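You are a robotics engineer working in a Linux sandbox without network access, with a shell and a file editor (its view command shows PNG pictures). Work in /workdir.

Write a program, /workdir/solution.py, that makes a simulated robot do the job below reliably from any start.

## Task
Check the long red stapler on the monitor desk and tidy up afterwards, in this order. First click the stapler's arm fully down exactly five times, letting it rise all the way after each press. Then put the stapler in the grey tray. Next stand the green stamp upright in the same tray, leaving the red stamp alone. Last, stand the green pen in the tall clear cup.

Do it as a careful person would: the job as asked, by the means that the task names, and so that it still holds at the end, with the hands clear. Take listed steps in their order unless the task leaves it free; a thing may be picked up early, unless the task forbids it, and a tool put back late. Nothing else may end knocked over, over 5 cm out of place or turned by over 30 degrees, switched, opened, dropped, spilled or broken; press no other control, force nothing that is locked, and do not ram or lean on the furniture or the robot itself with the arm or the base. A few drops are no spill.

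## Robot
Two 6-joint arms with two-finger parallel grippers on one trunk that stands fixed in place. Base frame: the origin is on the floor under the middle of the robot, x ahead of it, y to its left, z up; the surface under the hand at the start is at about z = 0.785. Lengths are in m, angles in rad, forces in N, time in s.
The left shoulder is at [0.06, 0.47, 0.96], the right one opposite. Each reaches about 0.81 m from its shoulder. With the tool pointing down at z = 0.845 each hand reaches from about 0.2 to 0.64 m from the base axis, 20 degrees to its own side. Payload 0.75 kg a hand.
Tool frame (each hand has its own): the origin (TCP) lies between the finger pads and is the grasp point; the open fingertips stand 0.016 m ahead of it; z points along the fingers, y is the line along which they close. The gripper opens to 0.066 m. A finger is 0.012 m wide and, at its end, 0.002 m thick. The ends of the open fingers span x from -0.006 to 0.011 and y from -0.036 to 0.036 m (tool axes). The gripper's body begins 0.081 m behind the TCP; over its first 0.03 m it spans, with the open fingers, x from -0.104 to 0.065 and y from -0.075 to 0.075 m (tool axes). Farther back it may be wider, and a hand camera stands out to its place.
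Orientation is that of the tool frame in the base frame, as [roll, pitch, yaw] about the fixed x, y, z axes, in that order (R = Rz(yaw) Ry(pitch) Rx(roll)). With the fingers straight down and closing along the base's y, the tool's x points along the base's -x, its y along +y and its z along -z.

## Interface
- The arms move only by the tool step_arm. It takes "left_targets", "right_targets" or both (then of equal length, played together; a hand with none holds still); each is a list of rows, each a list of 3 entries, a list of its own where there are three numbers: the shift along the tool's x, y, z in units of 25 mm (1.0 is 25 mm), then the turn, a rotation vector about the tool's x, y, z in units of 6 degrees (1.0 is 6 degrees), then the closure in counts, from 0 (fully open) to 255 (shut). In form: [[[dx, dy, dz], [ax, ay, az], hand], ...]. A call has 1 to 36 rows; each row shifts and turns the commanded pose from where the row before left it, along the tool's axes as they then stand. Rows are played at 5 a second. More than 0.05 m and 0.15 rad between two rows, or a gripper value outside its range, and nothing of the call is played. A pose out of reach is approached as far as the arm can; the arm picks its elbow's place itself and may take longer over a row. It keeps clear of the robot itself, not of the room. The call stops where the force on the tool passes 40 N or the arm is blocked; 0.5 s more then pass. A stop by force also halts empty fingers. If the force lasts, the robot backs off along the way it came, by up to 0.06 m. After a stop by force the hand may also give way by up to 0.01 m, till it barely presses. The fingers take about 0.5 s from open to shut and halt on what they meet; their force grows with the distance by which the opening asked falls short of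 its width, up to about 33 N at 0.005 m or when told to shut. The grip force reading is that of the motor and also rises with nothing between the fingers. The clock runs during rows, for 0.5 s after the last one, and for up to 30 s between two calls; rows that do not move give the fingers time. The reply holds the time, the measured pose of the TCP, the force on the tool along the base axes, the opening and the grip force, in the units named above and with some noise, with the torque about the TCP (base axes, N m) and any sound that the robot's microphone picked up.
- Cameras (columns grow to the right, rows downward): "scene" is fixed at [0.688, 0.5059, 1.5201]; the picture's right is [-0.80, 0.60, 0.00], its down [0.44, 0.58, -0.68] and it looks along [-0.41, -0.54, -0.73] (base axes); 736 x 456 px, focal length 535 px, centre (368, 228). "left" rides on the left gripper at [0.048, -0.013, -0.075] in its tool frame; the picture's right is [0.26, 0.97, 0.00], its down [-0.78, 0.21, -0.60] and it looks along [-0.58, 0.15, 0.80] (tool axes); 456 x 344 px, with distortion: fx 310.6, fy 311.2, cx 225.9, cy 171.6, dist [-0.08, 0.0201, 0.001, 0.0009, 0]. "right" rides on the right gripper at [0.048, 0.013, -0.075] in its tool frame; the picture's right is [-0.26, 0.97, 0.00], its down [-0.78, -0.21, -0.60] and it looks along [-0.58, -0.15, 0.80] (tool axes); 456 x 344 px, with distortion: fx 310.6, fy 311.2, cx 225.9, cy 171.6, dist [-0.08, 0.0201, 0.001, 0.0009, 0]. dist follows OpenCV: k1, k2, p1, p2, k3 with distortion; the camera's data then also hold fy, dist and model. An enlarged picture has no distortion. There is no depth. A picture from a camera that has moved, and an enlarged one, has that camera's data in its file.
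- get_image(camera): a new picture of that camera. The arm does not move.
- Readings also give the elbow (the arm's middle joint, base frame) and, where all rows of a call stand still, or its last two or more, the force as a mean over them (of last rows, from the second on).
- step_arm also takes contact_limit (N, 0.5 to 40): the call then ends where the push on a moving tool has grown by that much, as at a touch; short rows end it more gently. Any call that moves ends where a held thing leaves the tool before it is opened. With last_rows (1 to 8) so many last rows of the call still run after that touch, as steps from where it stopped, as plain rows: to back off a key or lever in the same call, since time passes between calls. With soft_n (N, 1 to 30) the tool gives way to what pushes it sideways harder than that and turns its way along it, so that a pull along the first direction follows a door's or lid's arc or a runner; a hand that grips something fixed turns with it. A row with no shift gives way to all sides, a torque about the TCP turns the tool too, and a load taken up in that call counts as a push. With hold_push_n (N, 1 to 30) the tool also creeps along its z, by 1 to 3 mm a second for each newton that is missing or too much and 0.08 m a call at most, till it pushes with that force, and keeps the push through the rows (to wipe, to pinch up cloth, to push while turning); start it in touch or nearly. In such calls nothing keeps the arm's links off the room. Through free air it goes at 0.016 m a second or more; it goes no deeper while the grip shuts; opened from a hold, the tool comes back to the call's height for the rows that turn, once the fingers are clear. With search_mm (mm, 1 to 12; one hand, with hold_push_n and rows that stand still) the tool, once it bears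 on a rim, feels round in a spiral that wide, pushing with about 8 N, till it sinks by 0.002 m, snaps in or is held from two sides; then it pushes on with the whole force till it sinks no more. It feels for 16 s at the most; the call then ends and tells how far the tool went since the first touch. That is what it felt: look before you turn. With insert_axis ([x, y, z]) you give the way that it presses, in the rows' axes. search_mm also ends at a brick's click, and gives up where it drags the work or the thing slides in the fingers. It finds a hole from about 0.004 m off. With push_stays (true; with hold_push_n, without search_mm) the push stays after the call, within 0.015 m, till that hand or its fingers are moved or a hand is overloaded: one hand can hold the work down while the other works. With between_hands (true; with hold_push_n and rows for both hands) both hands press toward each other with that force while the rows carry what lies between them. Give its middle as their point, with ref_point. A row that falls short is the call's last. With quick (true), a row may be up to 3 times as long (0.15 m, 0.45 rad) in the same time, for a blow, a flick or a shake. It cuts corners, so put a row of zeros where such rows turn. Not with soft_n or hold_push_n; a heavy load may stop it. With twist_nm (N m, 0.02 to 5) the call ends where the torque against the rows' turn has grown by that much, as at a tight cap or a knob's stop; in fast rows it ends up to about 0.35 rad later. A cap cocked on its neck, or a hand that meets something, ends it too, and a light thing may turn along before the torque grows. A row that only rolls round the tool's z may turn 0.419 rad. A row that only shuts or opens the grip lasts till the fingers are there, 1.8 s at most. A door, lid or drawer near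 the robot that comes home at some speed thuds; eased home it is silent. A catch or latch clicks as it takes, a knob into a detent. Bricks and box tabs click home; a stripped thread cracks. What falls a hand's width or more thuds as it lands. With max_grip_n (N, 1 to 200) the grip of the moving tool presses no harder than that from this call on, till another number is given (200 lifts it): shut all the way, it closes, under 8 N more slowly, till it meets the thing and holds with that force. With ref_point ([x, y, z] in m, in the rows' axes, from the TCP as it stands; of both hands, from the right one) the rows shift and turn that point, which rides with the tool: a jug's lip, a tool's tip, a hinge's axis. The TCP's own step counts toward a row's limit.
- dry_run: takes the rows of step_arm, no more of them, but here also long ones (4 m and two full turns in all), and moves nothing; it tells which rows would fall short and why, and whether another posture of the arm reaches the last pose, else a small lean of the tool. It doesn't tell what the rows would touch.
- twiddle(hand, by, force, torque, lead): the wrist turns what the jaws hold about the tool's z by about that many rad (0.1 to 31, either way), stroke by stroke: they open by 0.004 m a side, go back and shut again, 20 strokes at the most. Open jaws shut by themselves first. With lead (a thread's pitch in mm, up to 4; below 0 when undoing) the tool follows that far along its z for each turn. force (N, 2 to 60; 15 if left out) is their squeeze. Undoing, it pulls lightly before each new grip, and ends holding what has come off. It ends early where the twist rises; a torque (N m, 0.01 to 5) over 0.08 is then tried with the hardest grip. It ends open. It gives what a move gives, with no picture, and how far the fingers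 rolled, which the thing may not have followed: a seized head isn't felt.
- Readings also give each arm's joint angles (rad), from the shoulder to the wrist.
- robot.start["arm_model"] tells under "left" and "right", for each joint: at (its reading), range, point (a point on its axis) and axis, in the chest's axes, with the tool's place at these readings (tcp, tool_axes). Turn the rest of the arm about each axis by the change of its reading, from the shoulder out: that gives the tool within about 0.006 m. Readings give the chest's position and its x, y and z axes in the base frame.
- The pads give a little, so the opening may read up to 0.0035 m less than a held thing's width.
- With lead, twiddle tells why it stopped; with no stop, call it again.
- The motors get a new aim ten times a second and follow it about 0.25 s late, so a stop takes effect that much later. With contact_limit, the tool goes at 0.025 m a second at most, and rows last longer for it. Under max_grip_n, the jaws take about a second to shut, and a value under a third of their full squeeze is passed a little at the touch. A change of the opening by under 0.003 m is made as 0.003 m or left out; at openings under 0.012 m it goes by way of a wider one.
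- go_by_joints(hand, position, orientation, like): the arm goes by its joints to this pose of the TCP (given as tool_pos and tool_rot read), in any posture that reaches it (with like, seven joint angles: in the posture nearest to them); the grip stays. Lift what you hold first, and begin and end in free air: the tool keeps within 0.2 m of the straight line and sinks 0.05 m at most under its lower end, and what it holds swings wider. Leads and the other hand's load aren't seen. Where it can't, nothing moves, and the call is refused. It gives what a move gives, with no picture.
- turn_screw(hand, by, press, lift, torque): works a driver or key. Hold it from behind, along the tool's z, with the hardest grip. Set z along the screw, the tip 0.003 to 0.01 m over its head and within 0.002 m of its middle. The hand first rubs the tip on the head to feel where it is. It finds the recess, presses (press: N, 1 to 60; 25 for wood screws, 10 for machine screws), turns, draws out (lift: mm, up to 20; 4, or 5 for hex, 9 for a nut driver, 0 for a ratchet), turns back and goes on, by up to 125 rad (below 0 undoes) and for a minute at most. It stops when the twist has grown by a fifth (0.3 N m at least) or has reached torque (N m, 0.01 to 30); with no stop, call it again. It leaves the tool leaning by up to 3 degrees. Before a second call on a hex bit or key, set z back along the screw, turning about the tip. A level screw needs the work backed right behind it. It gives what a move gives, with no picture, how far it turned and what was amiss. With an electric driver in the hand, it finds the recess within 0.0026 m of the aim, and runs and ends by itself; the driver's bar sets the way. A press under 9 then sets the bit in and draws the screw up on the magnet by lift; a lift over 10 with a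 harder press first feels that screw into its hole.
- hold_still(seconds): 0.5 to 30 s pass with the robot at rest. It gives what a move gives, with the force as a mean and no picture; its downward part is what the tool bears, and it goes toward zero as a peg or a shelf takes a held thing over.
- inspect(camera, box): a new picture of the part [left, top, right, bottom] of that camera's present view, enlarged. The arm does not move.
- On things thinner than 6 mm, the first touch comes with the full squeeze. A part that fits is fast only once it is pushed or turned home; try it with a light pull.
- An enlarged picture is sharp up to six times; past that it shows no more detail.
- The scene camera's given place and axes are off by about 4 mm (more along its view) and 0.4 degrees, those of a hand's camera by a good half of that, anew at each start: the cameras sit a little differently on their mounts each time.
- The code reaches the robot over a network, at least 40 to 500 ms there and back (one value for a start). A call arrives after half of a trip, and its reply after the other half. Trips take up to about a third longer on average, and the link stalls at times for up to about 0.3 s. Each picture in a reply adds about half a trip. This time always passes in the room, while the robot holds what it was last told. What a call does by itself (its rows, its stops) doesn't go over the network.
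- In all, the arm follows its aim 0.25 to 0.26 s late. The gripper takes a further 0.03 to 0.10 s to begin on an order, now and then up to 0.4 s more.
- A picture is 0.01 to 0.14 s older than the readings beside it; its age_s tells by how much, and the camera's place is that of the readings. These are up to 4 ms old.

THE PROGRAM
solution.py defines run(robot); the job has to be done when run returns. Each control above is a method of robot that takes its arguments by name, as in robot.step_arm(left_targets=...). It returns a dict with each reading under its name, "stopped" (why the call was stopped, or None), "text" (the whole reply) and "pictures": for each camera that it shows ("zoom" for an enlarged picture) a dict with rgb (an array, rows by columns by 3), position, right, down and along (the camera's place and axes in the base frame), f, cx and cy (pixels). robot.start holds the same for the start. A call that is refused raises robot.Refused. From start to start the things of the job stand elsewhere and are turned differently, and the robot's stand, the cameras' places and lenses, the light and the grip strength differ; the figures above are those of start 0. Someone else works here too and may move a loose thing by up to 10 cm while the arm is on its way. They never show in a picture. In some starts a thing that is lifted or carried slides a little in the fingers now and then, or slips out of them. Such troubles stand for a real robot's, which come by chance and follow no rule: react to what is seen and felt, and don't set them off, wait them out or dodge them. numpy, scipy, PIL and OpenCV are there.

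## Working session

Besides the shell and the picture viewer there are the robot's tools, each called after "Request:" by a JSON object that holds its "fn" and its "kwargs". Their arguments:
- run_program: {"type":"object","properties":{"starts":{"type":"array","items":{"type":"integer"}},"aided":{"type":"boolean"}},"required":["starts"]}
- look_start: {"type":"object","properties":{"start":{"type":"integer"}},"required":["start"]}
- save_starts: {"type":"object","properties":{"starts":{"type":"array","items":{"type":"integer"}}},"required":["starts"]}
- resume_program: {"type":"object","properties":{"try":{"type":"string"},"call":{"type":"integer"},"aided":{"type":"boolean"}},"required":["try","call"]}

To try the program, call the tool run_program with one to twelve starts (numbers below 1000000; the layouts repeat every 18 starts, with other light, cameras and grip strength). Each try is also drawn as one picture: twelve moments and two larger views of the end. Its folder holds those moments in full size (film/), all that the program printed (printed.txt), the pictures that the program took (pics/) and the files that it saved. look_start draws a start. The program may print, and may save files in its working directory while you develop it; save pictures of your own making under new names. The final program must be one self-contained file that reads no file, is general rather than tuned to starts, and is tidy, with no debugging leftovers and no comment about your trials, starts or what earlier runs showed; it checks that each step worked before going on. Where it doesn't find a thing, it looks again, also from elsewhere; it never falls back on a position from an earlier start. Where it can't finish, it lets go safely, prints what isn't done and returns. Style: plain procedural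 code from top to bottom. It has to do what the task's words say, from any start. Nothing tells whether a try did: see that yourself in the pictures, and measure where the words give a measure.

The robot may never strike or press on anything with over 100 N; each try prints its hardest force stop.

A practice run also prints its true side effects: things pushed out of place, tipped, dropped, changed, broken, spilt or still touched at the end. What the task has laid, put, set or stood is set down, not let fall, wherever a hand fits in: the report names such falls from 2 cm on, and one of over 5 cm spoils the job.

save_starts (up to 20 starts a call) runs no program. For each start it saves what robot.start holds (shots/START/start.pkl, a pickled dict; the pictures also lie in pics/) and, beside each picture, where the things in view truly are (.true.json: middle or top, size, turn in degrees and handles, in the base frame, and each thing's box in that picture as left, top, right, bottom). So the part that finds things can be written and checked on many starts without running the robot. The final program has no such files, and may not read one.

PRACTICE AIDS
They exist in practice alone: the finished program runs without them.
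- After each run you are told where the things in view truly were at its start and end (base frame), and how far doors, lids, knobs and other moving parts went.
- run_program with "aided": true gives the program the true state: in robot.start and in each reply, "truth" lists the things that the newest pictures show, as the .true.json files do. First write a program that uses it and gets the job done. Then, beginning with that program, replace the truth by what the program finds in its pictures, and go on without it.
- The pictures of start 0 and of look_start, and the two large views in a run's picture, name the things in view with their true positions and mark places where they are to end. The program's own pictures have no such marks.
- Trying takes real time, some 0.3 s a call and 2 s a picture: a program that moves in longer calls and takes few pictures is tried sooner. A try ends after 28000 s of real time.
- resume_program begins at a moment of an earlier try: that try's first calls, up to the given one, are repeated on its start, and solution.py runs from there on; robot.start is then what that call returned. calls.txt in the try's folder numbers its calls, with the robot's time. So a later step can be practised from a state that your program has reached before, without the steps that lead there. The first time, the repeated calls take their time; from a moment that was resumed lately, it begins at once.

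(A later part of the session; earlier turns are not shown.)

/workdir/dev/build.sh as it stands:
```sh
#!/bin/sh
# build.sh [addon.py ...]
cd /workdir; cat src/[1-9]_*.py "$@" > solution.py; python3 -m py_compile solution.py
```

```bash
cd /workdir && cp solution.py dev/solution_038.py; for n in 149 150 151 152 153 154 155 156 157 158 159 160; do printf "$n "; awk 'NR>=36 && NR<=170 {printf "%s", ($4=="inspect"?".":($4=="step_arm"?"S":"o"))}' runs/038_start$n/calls.txt; echo; done; sed -n 30,135p runs/038_start159/calls.txt | cut -c1-200; ls dev
```

```text
149 .......SS..SSS.SSSSSS.SSSS.SSSS.SSSS.SSSS.SSS...SSS..SSSS.SSSSSS...S.SSSS....SS....SSSSSSSSSSSS.....SS..SSSS.SSSSSSSSS...S.SS....SSSS..
150 .......SS..SSS.SSSSSS.SSSSSSS.SSSSSS.SSSS.SSSS.SSS...SS..SSS.SSSSSS...S.SSSS....SSSSSSSS....SSSSSSSSSS.....SS..SSSS.SSSSSSSSS...S.SSSS.
151 ......SS..SSSS.SSSSS.SSSSS.SSSSSS.SSSSSSS.SSSSSSSSS.SSS...SSS..SSSS.SSSSSSSSSSS...S.SS....SSSSSS....SSSSSSSSSSSSSS.....SS..SSSS.SSSSSSS
152 ........SS..SSSSS.SSSSSS.SSSSS.SSSSS.SSSSSSS.SSSSS.SSS...SSS..SSSS.SSSSSSS...S.SSS....SSSSSSSS....SSSSSSSSSS.....SS..SSSS.SSSSSSSSS...S
153 .......SS..SS.SSSSSSS.SSSS.SSSSS.SSSSS.SSSS.SSS...SS..SS.SSSSSSSS...S.SS....SSSSSS....SSSSSSSSS.....SS..SSS.SSSSSSSSS...SS...SSS...SSSS
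154 .......SS..SSSSS.SSSSSS.SSSSSSSS.SSSS.SSSS.SSSS.SSS...SS..SSSS.SSSSSSSSS...S.SS....SSSSS....SSSSSSSSS.....SS...SSSS.SSSSSSSSSS...SSS...
155 ..........SS..SSS...SSSS...S...........SS..SSSS.SSSSSS.SSSS.SSSSS.SSSSSSS.SSSSS.SSS...SSS..SSSS.SSSSSSSSS...S.SS....SSSSS....SSSSSSSS..
156 ......SS..SSS.SSSSSSS.SSSSS.SSSSSS.SSSSSS.SSSSSSS.SSS...SS..SSSS.SSSSSS...SSSS...SSSSSSSS...SSSSSSSSSSS...SSS..SSSS.SSSSSSSSS...S.SSS..
157 .......SS..SSS.SSSSSSS.SSSSSS.SSSSS.SSSSSS.SSSSSS.SSS...SS..SSSS.SSSSSSSSS...SSS...SSSS...SSSSSSSSSS...SSS...SSSS.SSSSSSSSS...S.SSS....
158 ......SS..SSS.SSSSSSS.SSSSS.SSSS.SSSSSS.SSSS.SSS...SS..SSS.SSSSSS...S.SS....SSSSSS....SSSSSSSSSSSSSS.....SSS..SSSS.SSSSSSSSSS...SSSSS..
159 .......SS..SSS.SSSSSSS...S...........SS..SSSS.SSSSSS.SSSS.SSSSS.SSSS.SSSSS.SSS...SS..SSSS.SSSSSSS...S.SS....SSSSSSSS....SSSSSSSSSSSS...
160 ......SS..SSSSS.SSSSSSS.SSSS.SSSS.SSSSS.SSSSSS.SSS...SSS..SS.SSSSSSSSS...SSS...SSSSS...SSSSSSSSSSSS...SSS..SS.SSSSSSS...S.SSS....SSSSSS
30 60.4 s inspect
31 61.1 s inspect
32 61.6 s inspect
33 62.2 s inspect
34 62.8 s inspect
35 63.4 s inspect
36 63.9 s inspect
37 64.5 s inspect
38 65.0 s inspect
39 65.5 s inspect
40 66.0 s inspect
41 66.6 s inspect
42 67.2 s inspect
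43 69.7 s step_arm
44 75.3 s step_arm
45 75.7 s inspect
46 76.4 s inspect
47 78.3 s step_arm
48 81.0 s step_arm
49 82.4 s step_arm
50 82.7 s inspect
51 84.8 s step_arm
52 87.0 s step_arm
53 88.4 s step_arm
54 91.8 s step_arm
55 93.8 s step_arm
56 99.4 s step_arm
57 101.0 s step_arm
58 101.3 s inspect
59 101.9 s inspect
60 102.5 s inspect
61 104.8 s step_arm
62 105.1 s inspect
63 105.7 s inspect
64 106.4 s inspect
65 107.1 s inspect
66 107.7 s inspect
67 108.2 s inspect
68 109.4 s inspect
69 110.2 s inspect
70 110.8 s inspect
71 111.3 s inspect
72 111.8 s inspect
73 114.3 s step_arm
74 119.7 s step_arm
75 120.0 s inspect
76 120.5 s inspect
77 122.3 s step_arm
78 125.3 s step_arm
79 126.7 s step_arm
80 128.1 s step_arm
81 128.4 s inspect
82 130.5 s step_arm
83 132.7 s step_arm
84 134.1 s step_arm
85 136.5 s step_arm
86 138.2 s step_arm
87 139.6 s step_arm
88 139.9 s inspect
89 142.0 s step_arm
90 144.2 s step_arm
91 145.7 s step_arm
92 148.1 s step_arm
93 148.5 s inspect
94 150.5 s step_arm
95 152.7 s step_arm
96 154.1 s step_arm
97 155.6 s step_arm
98 158.0 s step_arm
99 158.2 s inspect
100 160.3 s step_arm
101 162.5 s step_arm
102 163.9 s step_arm
103 166.3 s step_arm
104 166.7 s inspect
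105 168.7 s step_arm
106 170.9 s step_arm
107 172.3 s step_arm
108 173.7 s step_arm
109 176.1 s step_arm
110 176.4 s inspect
111 178.7 s step_arm
112 184.0 s step_arm
113 185.6 s step_arm
114 185.9 s inspect
115 186.5 s inspect
116 187.1 s inspect
117 190.2 s step_arm
118 198.2 s step_arm
119 198.5 s inspect
120 199.0 s inspect
121 201.7 s step_arm
122 203.1 s step_arm
123 204.5 s step_arm
124 205.9 s step_arm
125 206.2 s inspect
126 208.5 s step_arm
127 209.9 s step_arm
128 211.3 s step_arm
129 212.7 s step_arm
130 213.9 s step_arm
131 216.4 s step_arm
132 218.2 s step_arm
133 218.5 s inspect
134 219.0 s inspect
135 219.6 s inspect
X.pkl
a.sh
base.py
build.sh
camfit.pkl
camfit2.pkl
dbg.py
e.py
ed.py
exp1.py
exp2.py
exp3.py
exp4.py
first_ok.py
fitshape.py
g104.jpg
g107.jpg
g117.jpg
g130.jpg
g146.jpg
g162.jpg
g190.jpg
g249.jpg
g36.jpg
g37.jpg
g52.jpg
g57.jpg
g69.jpg
g71.jpg
g72.jpg
g82.jpg
g87.jpg
g89.jpg
g92.jpg
lib.py
log.py
p1.txt
p2.py
p2.txt
p3.py
plan.py
s.png
s2.png
scenes0.png
scenes1.png
scenes2.png
sheet.py
snap.py
solution_018.py
solution_023.py
solution_025.py
solution_038.py
src_015
src_018
src_023
sumlog.py
t1.py
t10.py
t11.py
t12.py
t13.py
t14.py
t15.py
t16.py
t17.py
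t18.py
t19.py
t2.py
t20.py
t21.py
t22.py
t23.py
t24.py
t3.py
t30.py
t31.py
t4.py
t40.py
t41.py
t42.py
t43.py
t5.py
t50.py
t51.py
t52.py
t6.py
t60.py
t61.py
t62.py
t63.py
t64.py
t65.py
t66.py
t67.py
t68.py
t69.py
t7.py
t8.py
t9.py
vis.py
x_com.py
x_drop.py
x_press.py
x_press2.py
x_stretch.py
```

View /workdir/runs/038_start159/film.png

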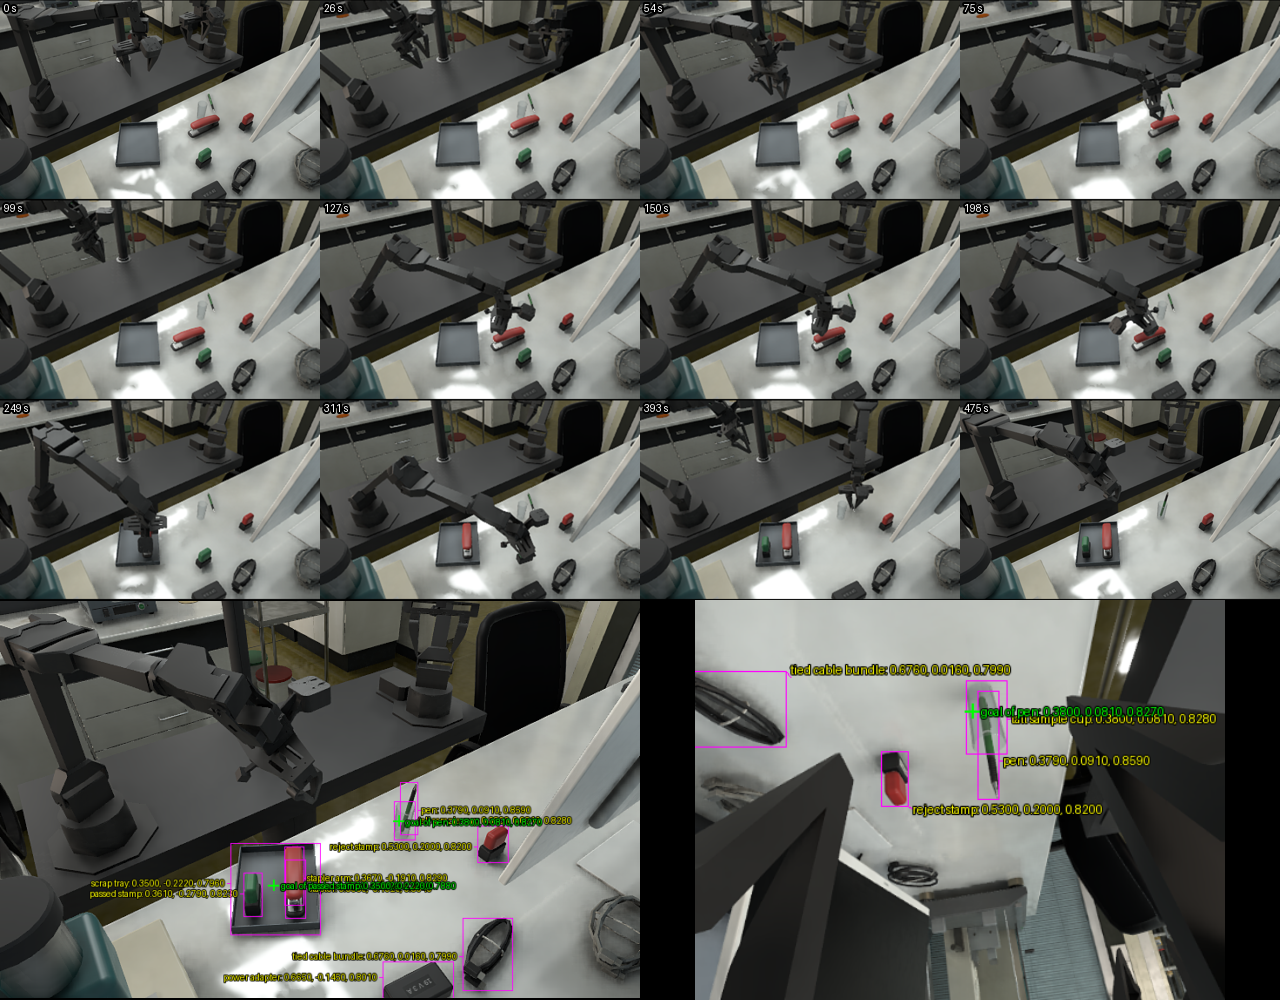

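```bash
cd /workdir && sed -n 42,95p runs/038_start156/calls.txt | tr '\n' ';'; echo; printf 'def run(robot):\n    pass\n' > solution.py; head -3 runs/038_start156/calls.txt
```

```text
42 63.5 s step_arm;43 69.1 s step_arm;44 69.4 s inspect;45 69.9 s inspect;46 71.7 s step_arm;47 74.4 s step_arm;48 75.7 s step_arm;49 76.0 s inspect;50 77.9 s step_arm;51 80.0 s step_arm;52 81.4 s step_arm;53 82.7 s step_arm;54 85.1 s step_arm;55 86.8 s step_arm;56 88.2 s step_arm;57 88.4 s inspect;58 90.4 s step_arm;59 92.5 s step_arm;60 93.9 s step_arm;61 95.2 s step_arm;62 97.6 s step_arm;63 97.8 s inspect;64 99.8 s step_arm;65 101.9 s step_arm;66 103.2 s step_arm;67 104.6 s step_arm;68 107.1 s step_arm;69 108.5 s step_arm;70 108.7 s inspect;71 110.7 s step_arm;72 112.8 s step_arm;73 114.2 s step_arm;74 115.5 s step_arm;75 117.8 s step_arm;76 119.2 s step_arm;77 119.5 s inspect;78 121.4 s step_arm;79 123.6 s step_arm;80 124.9 s step_arm;81 126.3 s step_arm;82 127.6 s step_arm;83 130.0 s step_arm;84 131.3 s step_arm;85 131.5 s inspect;86 133.7 s step_arm;87 139.2 s step_arm;88 141.6 s step_arm;89 141.8 s inspect;90 142.3 s inspect;91 142.8 s inspect;92 145.1 s step_arm;93 150.3 s step_arm;94 150.6 s inspect;95 151.0 s inspect;
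1 0.1 s inspect
2 0.6 s inspect
3 1.0 s inspect
```

Request:
{"fn": "resume_program", "kwargs": {"try": "038_start159", "call": 80}}

```text
start 159: the program ran to its end; ended at 128 s after 0 calls; force stops 0; side effects: none; picture: runs/039_start159/film.png
truly, at the start (base frame, m): stapler arm middle [0.438, 0.047, 0.826], turned to -0.0 degrees (shut 0.0, open 9.0); stapler middle [0.438, 0.046, 0.801], turned 86.0 degrees; scrap tray top [0.35, -0.222, 0.788], turned -31.0 degrees; passed stamp middle [0.56, -0.07, 0.82], turned -90.0 degrees; pen middle [0.333, 0.19, 0.79], turned -32.0 degrees; tall sample cup middle [0.38, 0.081, 0.828], turned 87.0 degrees; scrap tray middle [0.35, -0.222, 0.796], turned -31.0 degrees; reject stamp middle [0.53, 0.2, 0.82], turned -90.0 degrees; computer power button middle [0.627, 0.135, 0.914], slid to -0.0 (shut 0.0, open 0.004)
truly, at the end (base frame, m): stapler arm middle [0.453, -0.051, 0.826], turned to -0.0 degrees (shut 0.0, open 9.0); stapler middle [0.452, -0.052, 0.801], turned 84.0 degrees; scrap tray top [0.35, -0.222, 0.788], turned -31.0 degrees; passed stamp middle [0.56, -0.07, 0.82], turned -90.0 degrees; pen middle [0.333, 0.19, 0.79], turned -32.0 degrees; tall sample cup middle [0.38, 0.081, 0.828], turned 87.0 degrees; scrap tray middle [0.35, -0.222, 0.796], turned -31.0 degrees; power adapter middle [0.665, -0.145, 0.801], turned -98.0 degrees; tied cable bundle middle [0.676, 0.016, 0.799], turned -78.0 degrees; computer power button middle [0.627, 0.135, 0.914], slid to -0.0 (shut 0.0, open 0.004); reject stamp middle [0.53, 0.2, 0.82], turned -90.0 degrees
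truly, parts that move: stapler arm turns from 0 (shut) to 9 (open) degrees: -0 at the start, -0 to -0 on the way, -0 at the end; computer power button slides from 0 (shut) to 4 (open) mm: -0 at the start, -0 to -0 on the way, -0 at the end
```

Request:
{"fn": "resume_program", "kwargs": {"try": "038_start156", "call": 53}}

```text
start 156: the program ran to its end; ended at 83 s after 0 calls; force stops 0; side effects: stapler arm is still touched; picture: runs/040_start156/film.png
truly, at the start (base frame, m): stapler arm middle [0.461, 0.073, 0.826], turned to -0.0 degrees (shut 0.0, open 9.0); stapler middle [0.462, 0.072, 0.801], turned 132.0 degrees; scrap tray top [0.36, -0.207, 0.788], turned 108.0 degrees; passed stamp middle [0.56, -0.02, 0.82], turned -90.0 degrees; pen middle [0.305, 0.148, 0.79], turned 165.0 degrees; tall sample cup middle [0.352, 0.085, 0.828], turned 9.0 degrees; scrap tray middle [0.36, -0.207, 0.796], turned 108.0 degrees; reject stamp middle [0.53, 0.25, 0.82], turned -90.0 degrees; computer power button middle [0.627, 0.185, 0.914], slid to -0.0 (shut 0.0, open 0.004); die plug knob middle [0.513, -0.544, 1.052], slid to 0.0 (shut 0.0, open 0.035); power adapter middle [0.665, -0.095, 0.801], turned -98.0 degrees; tied cable bundle middle [0.676, 0.066, 0.799], turned -78.0 degrees; adapter cord middle [0.717, -0.254, 0.789]
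truly, at the end (base frame, m): stapler arm middle [0.463, 0.071, 0.817], turned to 9.0 degrees (shut 0.0, open 9.0); stapler middle [0.462, 0.072, 0.801], turned 132.0 degrees; scrap tray top [0.36, -0.207, 0.788], turned 108.0 degrees; passed stamp middle [0.56, -0.02, 0.82], turned -90.0 degrees; pen middle [0.305, 0.148, 0.79], turned 165.0 degrees; tall sample cup middle [0.352, 0.085, 0.828], turned 9.0 degrees; tied cable bundle middle [0.676, 0.066, 0.799], turned -78.0 degrees; computer power button middle [0.627, 0.185, 0.914], slid to -0.0 (shut 0.0, open 0.004); power adapter middle [0.665, -0.095, 0.801], turned -98.0 degrees; reject stamp middle [0.53, 0.25, 0.82], turned -90.0 degrees; scrap tray middle [0.36, -0.207, 0.796], turned 108.0 degrees; adapter cord middle [0.717, -0.254, 0.789]; tied data lead middle [0.789, 0.282, 0.805], turned -78.0 degrees; die plug knob middle [0.513, -0.544, 1.052], slid to 0.0 (shut 0.0, open 0.035)
truly, parts that move: stapler arm turns from 0 (shut) to 9 (open) degrees: -0 at the start, -0 to 9 on the way, 9 at the end; computer power button slides from 0 (shut) to 4 (open) mm: -0 at the start, -0 to -0 on the way, -0 at the end; die plug knob slides from 0 (shut) to 35 (open) mm: 0 at the start, 0 to 0 on the way, 0 at the end
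```

Request:
{"fn": "resume_program", "kwargs": {"try": "038_start156", "call": 61}}

```text
start 156: the program ran to its end; ended at 95 s after 0 calls; force stops 0; side effects: stapler arm is still touched; picture: runs/041_start156/film.png
truly, at the start (base frame, m): stapler arm middle [0.461, 0.073, 0.826], turned to -0.0 degrees (shut 0.0, open 9.0); stapler middle [0.462, 0.072, 0.801], turned 132.0 degrees; scrap tray top [0.36, -0.207, 0.788], turned 108.0 degrees; passed stamp middle [0.56, -0.02, 0.82], turned -90.0 degrees; pen middle [0.305, 0.148, 0.79], turned 165.0 degrees; tall sample cup middle [0.352, 0.085, 0.828], turned 9.0 degrees; scrap tray middle [0.36, -0.207, 0.796], turned 108.0 degrees; reject stamp middle [0.53, 0.25, 0.82], turned -90.0 degrees; computer power button middle [0.627, 0.185, 0.914], slid to -0.0 (shut 0.0, open 0.004); die plug knob middle [0.513, -0.544, 1.052], slid to 0.0 (shut 0.0, open 0.035); power adapter middle [0.665, -0.095, 0.801], turned -98.0 degrees; tied cable bundle middle [0.676, 0.066, 0.799], turned -78.0 degrees; adapter cord middle [0.717, -0.254, 0.789]
truly, at the end (base frame, m): stapler arm middle [0.462, 0.072, 0.817], turned to 9.0 degrees (shut 0.0, open 9.0); stapler middle [0.462, 0.073, 0.801], turned 133.0 degrees; scrap tray top [0.36, -0.207, 0.788], turned 108.0 degrees; passed stamp middle [0.56, -0.02, 0.82], turned -90.0 degrees; pen middle [0.305, 0.148, 0.79], turned 165.0 degrees; tall sample cup middle [0.352, 0.085, 0.828], turned 9.0 degrees; tied cable bundle middle [0.676, 0.066, 0.799], turned -78.0 degrees; power adapter middle [0.665, -0.095, 0.801], turned -98.0 degrees; reject stamp middle [0.53, 0.25, 0.82], turned -90.0 degrees; scrap tray middle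 [0.36, -0.207, 0.796], turned 108.0 degrees; adapter cord middle [0.717, -0.254, 0.789]; tied data lead middle [0.789, 0.282, 0.805], turned -78.0 degrees; die plug knob middle [0.513, -0.544, 1.052], slid to 0.0 (shut 0.0, open 0.035)
truly, parts that move: stapler arm turns from 0 (shut) to 9 (open) degrees: -0 at the start, -0 to 9 on the way, 9 at the end; computer power button slides from 0 (shut) to 4 (open) mm: -0 at the start, -0 to -0 on the way, -0 at the end; die plug knob slides from 0 (shut) to 35 (open) mm: 0 at the start, 0 to 0 on the way, 0 at the end
```

Request:
{"fn": "resume_program", "kwargs": {"try": "038_start156", "call": 67}}

```text
start 156: the program ran to its end; ended at 105 s after 0 calls; force stops 0; side effects: stapler arm is still touched; picture: runs/042_start156/film.png
truly, at the start (base frame, m): stapler arm middle [0.461, 0.073, 0.826], turned to -0.0 degrees (shut 0.0, open 9.0); stapler middle [0.462, 0.072, 0.801], turned 132.0 degrees; scrap tray top [0.36, -0.207, 0.788], turned 108.0 degrees; passed stamp middle [0.56, -0.02, 0.82], turned -90.0 degrees; pen middle [0.305, 0.148, 0.79], turned 165.0 degrees; tall sample cup middle [0.352, 0.085, 0.828], turned 9.0 degrees; scrap tray middle [0.36, -0.207, 0.796], turned 108.0 degrees; reject stamp middle [0.53, 0.25, 0.82], turned -90.0 degrees; computer power button middle [0.627, 0.185, 0.914], slid to -0.0 (shut 0.0, open 0.004); die plug knob middle [0.513, -0.544, 1.052], slid to 0.0 (shut 0.0, open 0.035); power adapter middle [0.665, -0.095, 0.801], turned -98.0 degrees; tied cable bundle middle [0.676, 0.066, 0.799], turned -78.0 degrees; adapter cord middle [0.717, -0.254, 0.789]
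truly, at the end (base frame, m): stapler arm middle [0.462, 0.072, 0.817], turned to 9.0 degrees (shut 0.0, open 9.0); stapler middle [0.462, 0.072, 0.801], turned 133.0 degrees; scrap tray top [0.36, -0.207, 0.788], turned 108.0 degrees; passed stamp middle [0.56, -0.02, 0.82], turned -90.0 degrees; pen middle [0.305, 0.148, 0.79], turned 165.0 degrees; tall sample cup middle [0.352, 0.085, 0.828], turned 9.0 degrees; tied cable bundle middle [0.676, 0.066, 0.799], turned -78.0 degrees; reject stamp middle [0.53, 0.25, 0.82], turned -90.0 degrees; power adapter middle [0.665, -0.095, 0.801], turned -98.0 degrees; scrap tray middle [0.36, -0.207, 0.796], turned 108.0 degrees; adapter cord middle [0.717, -0.254, 0.789]; tied data lead middle [0.789, 0.282, 0.805], turned -78.0 degrees; die plug knob middle [0.513, -0.544, 1.052], slid to 0.0 (shut 0.0, open 0.035)
truly, parts that move: stapler arm turns from 0 (shut) to 9 (open) degrees: -0 at the start, -0 to 9 on the way, 9 at the end; computer power button slides from 0 (shut) to 4 (open) mm: -0 at the start, -0 to -0 on the way, -0 at the end; die plug knob slides from 0 (shut) to 35 (open) mm: 0 at the start, 0 to 0 on the way, 0 at the end
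```

Request:
{"fn": "resume_program", "kwargs": {"try": "038_start156", "call": 74}}

```text
start 156: the program ran to its end; ended at 116 s after 0 calls; force stops 0; side effects: stapler arm is still touched; picture: runs/043_start156/film.png
truly, at the start (base frame, m): stapler arm middle [0.461, 0.073, 0.826], turned to -0.0 degrees (shut 0.0, open 9.0); stapler middle [0.462, 0.072, 0.801], turned 132.0 degrees; scrap tray top [0.36, -0.207, 0.788], turned 108.0 degrees; passed stamp middle [0.56, -0.02, 0.82], turned -90.0 degrees; pen middle [0.305, 0.148, 0.79], turned 165.0 degrees; tall sample cup middle [0.352, 0.085, 0.828], turned 9.0 degrees; scrap tray middle [0.36, -0.207, 0.796], turned 108.0 degrees; reject stamp middle [0.53, 0.25, 0.82], turned -90.0 degrees; computer power button middle [0.627, 0.185, 0.914], slid to -0.0 (shut 0.0, open 0.004); die plug knob middle [0.513, -0.544, 1.052], slid to 0.0 (shut 0.0, open 0.035); power adapter middle [0.665, -0.095, 0.801], turned -98.0 degrees; tied cable bundle middle [0.676, 0.066, 0.799], turned -78.0 degrees; adapter cord middle [0.717, -0.254, 0.789]
truly, at the end (base frame, m): stapler arm middle [0.462, 0.072, 0.817], turned to 9.0 degrees (shut 0.0, open 9.0); stapler middle [0.462, 0.072, 0.801], turned 133.0 degrees; scrap tray top [0.36, -0.207, 0.788], turned 108.0 degrees; passed stamp middle [0.56, -0.02, 0.82], turned -90.0 degrees; pen middle [0.305, 0.148, 0.79], turned 165.0 degrees; tall sample cup middle [0.352, 0.085, 0.828], turned 9.0 degrees; tied cable bundle middle [0.676, 0.066, 0.799], turned -78.0 degrees; power adapter middle [0.665, -0.095, 0.801], turned -98.0 degrees; reject stamp middle [0.53, 0.25, 0.82], turned -90.0 degrees; scrap tray middle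 [0.36, -0.207, 0.796], turned 108.0 degrees; adapter cord middle [0.717, -0.254, 0.789]; tied data lead middle [0.789, 0.282, 0.805], turned -78.0 degrees; die plug knob middle [0.513, -0.544, 1.052], slid to 0.0 (shut 0.0, open 0.035)
truly, parts that move: stapler arm turns from 0 (shut) to 9 (open) degrees: -0 at the start, -0 to 9 on the way, 9 at the end; computer power button slides from 0 (shut) to 4 (open) mm: -0 at the start, -0 to -0 on the way, -0 at the end; die plug knob slides from 0 (shut) to 35 (open) mm: 0 at the start, 0 to 0 on the way, 0 at the end
```

Request:
{"fn": "resume_program", "kwargs": {"try": "038_start156", "call": 82}}

```text
start 156: the program ran to its end; ended at 128 s after 0 calls; force stops 0; side effects: stapler arm is still touched; picture: runs/044_start156/film.png
truly, at the start (base frame, m): stapler arm middle [0.461, 0.073, 0.826], turned to -0.0 degrees (shut 0.0, open 9.0); stapler middle [0.462, 0.072, 0.801], turned 132.0 degrees; scrap tray top [0.36, -0.207, 0.788], turned 108.0 degrees; passed stamp middle [0.56, -0.02, 0.82], turned -90.0 degrees; pen middle [0.305, 0.148, 0.79], turned 165.0 degrees; tall sample cup middle [0.352, 0.085, 0.828], turned 9.0 degrees; scrap tray middle [0.36, -0.207, 0.796], turned 108.0 degrees; reject stamp middle [0.53, 0.25, 0.82], turned -90.0 degrees; computer power button middle [0.627, 0.185, 0.914], slid to -0.0 (shut 0.0, open 0.004); die plug knob middle [0.513, -0.544, 1.052], slid to 0.0 (shut 0.0, open 0.035); power adapter middle [0.665, -0.095, 0.801], turned -98.0 degrees; tied cable bundle middle [0.676, 0.066, 0.799], turned -78.0 degrees; adapter cord middle [0.717, -0.254, 0.789]
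truly, at the end (base frame, m): stapler arm middle [0.463, 0.071, 0.817], turned to 9.0 degrees (shut 0.0, open 9.0); stapler middle [0.462, 0.072, 0.801], turned 133.0 degrees; scrap tray top [0.36, -0.207, 0.788], turned 108.0 degrees; passed stamp middle [0.56, -0.02, 0.82], turned -90.0 degrees; pen middle [0.305, 0.148, 0.79], turned 165.0 degrees; tall sample cup middle [0.352, 0.085, 0.828], turned 9.0 degrees; tied cable bundle middle [0.676, 0.066, 0.799], turned -78.0 degrees; power adapter middle [0.665, -0.095, 0.801], turned -98.0 degrees; reject stamp middle [0.53, 0.25, 0.82], turned -90.0 degrees; scrap tray middle [0.36, -0.207, 0.796], turned 108.0 degrees; adapter cord middle [0.717, -0.254, 0.789]; tied data lead middle [0.789, 0.282, 0.805], turned -78.0 degrees; die plug knob middle [0.513, -0.544, 1.052], slid to 0.0 (shut 0.0, open 0.035)
truly, parts that move: stapler arm turns from 0 (shut) to 9 (open) degrees: -0 at the start, -0 to 9 on the way, 9 at the end; computer power button slides from 0 (shut) to 4 (open) mm: -0 at the start, -0 to -0 on the way, -0 at the end; die plug knob slides from 0 (shut) to 35 (open) mm: 0 at the start, 0 to 0 on the way, 0 at the end
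```

```bash
cd /workdir && dev/build.sh && cmp solution.py dev/solution_038.py && echo same && wc -l solution.py && cat runs/038_start155/printed.txt runs/038_start156/printed.txt runs/038_start160/printed.txt
```

```text
same
1464 solution.py
Trouble: the stapler is not seen with its arm up.
All done.
Trouble: the pen is not where it was.
All done.
Trouble: the pen has slid in the fingers.
All done.
```

View /workdir/runs/038_start160/film.png

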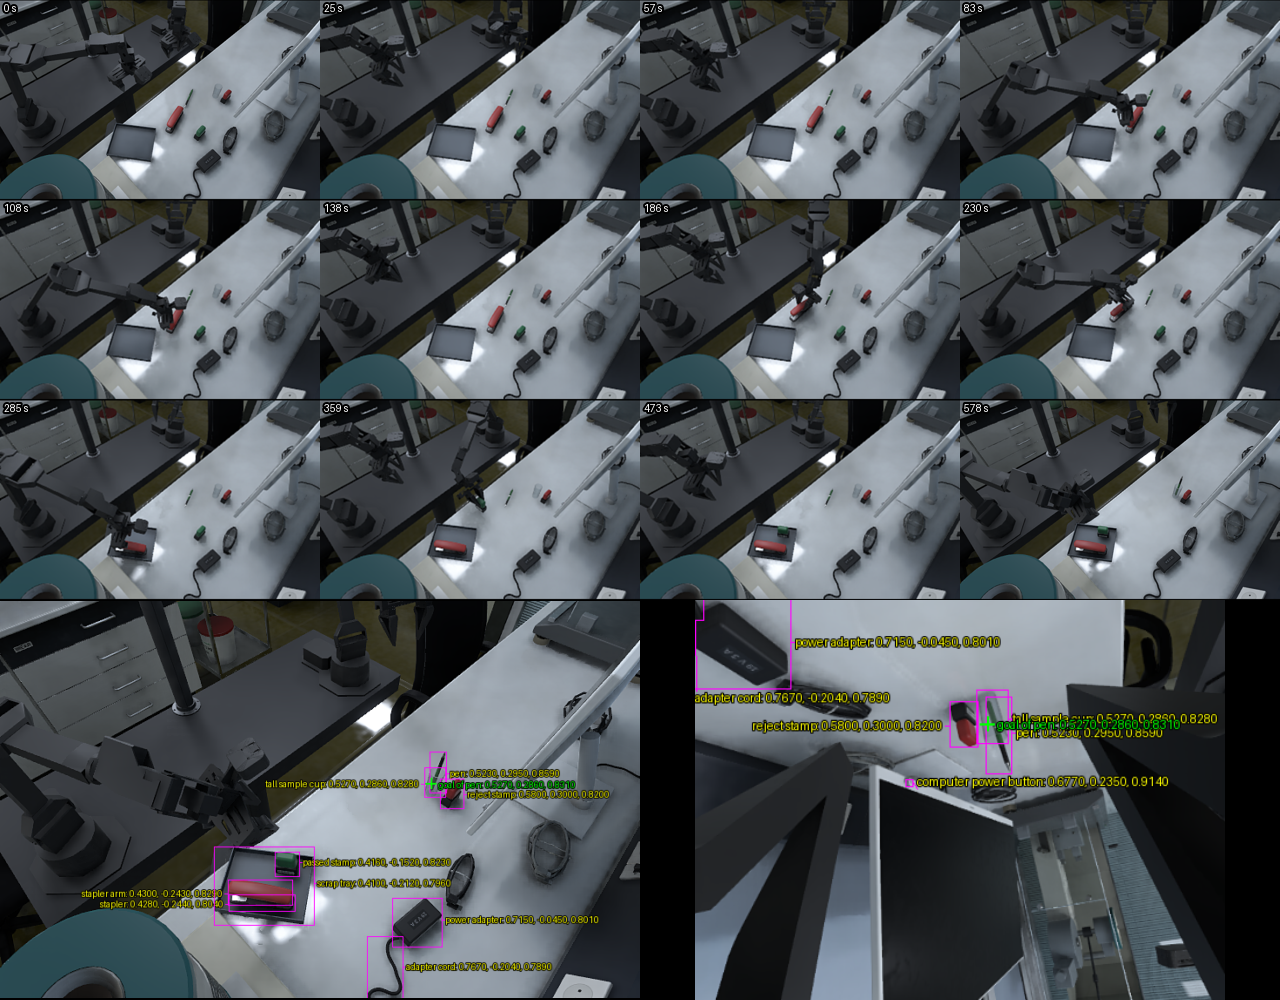

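View /workdir/runs/038_start156/film.png

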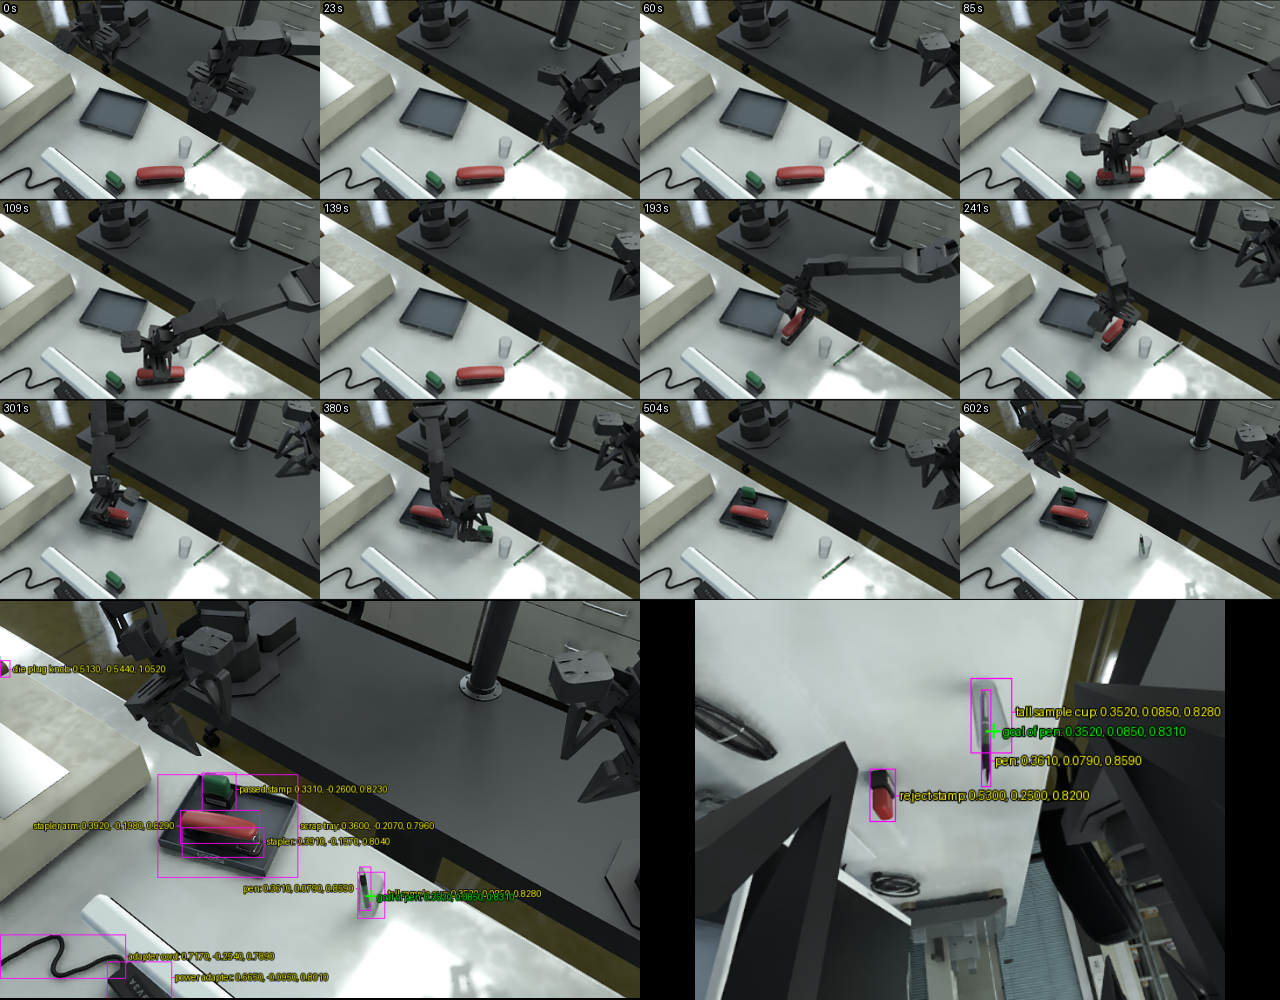

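View /workdir/runs/038_start155/film.png

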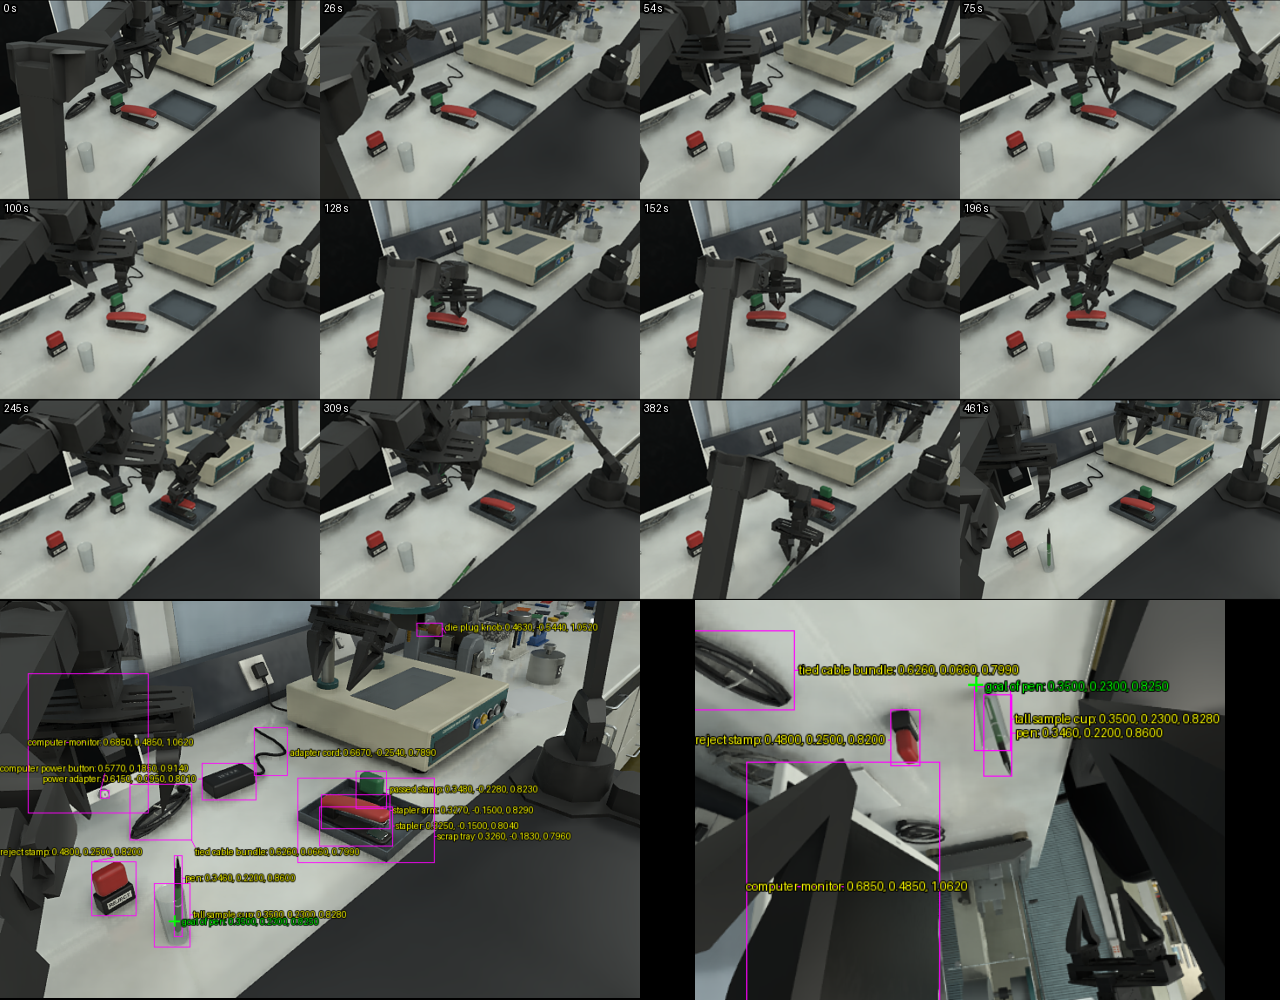

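```bash
cd /workdir && python3 - <<'E'
import ast, re
s = open('solution.py').read()
t = ast.parse(s)
print([ast.unparse(n) for n in t.body if isinstance(n,(ast.Import,ast.ImportFrom))])
defs = [n.name for n in t.body if isinstance(n, ast.FunctionDef)]
consts = [x.id for n in t.body if isinstance(n, ast.Assign) for tg in n.targets for x in ast.walk(tg) if isinstance(x, ast.Name)]
print('unused:', [d for d in defs+consts if len(re.findall(r'\b'+d+r'\b', s)) < 2])
print('classes:', [n.name for n in ast.walk(t) if isinstance(n, ast.ClassDef)])
E
grep -n "print(" solution.py; grep -n -i -E "trial|\bstart [0-9]|earlier run|debug|todo|truth|imwrite|\.save|np\.load" solution.py; sed -n 1,22p solution.py
```

```text
['import itertools', 'import cv2', 'import numpy as np', 'from scipy.spatial import ConvexHull', 'from scipy.spatial.transform import Rotation']
unused: []
classes: []
1432:        print(f"Trouble: {trouble}.")
1464:    print("Not done: " + "; ".join(step[0] for step in steps) + "." if steps else "All done.")
"""Click the stapler five times, put it and the green stamp in the tray, stand the pen in the cup.

Simple solids are fitted to the outlines in the pictures. One Kalman filter holds the poses of the
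things together with the errors of the cameras and of the arms' joints, so every look also
calibrates the robot. Grasps and routes are chosen by search, and each step is checked by sight or
by the readings before the next one begins.
"""
import itertools

import cv2
import numpy as np
from scipy.spatial import ConvexHull
from scipy.spatial.transform import Rotation

MM = 0.001
DEG = np.pi / 180
DESK = 0.785
UP = np.array([0.0, 0.0, 1.0])


# ---------------------------------------------------------------- geometry
```

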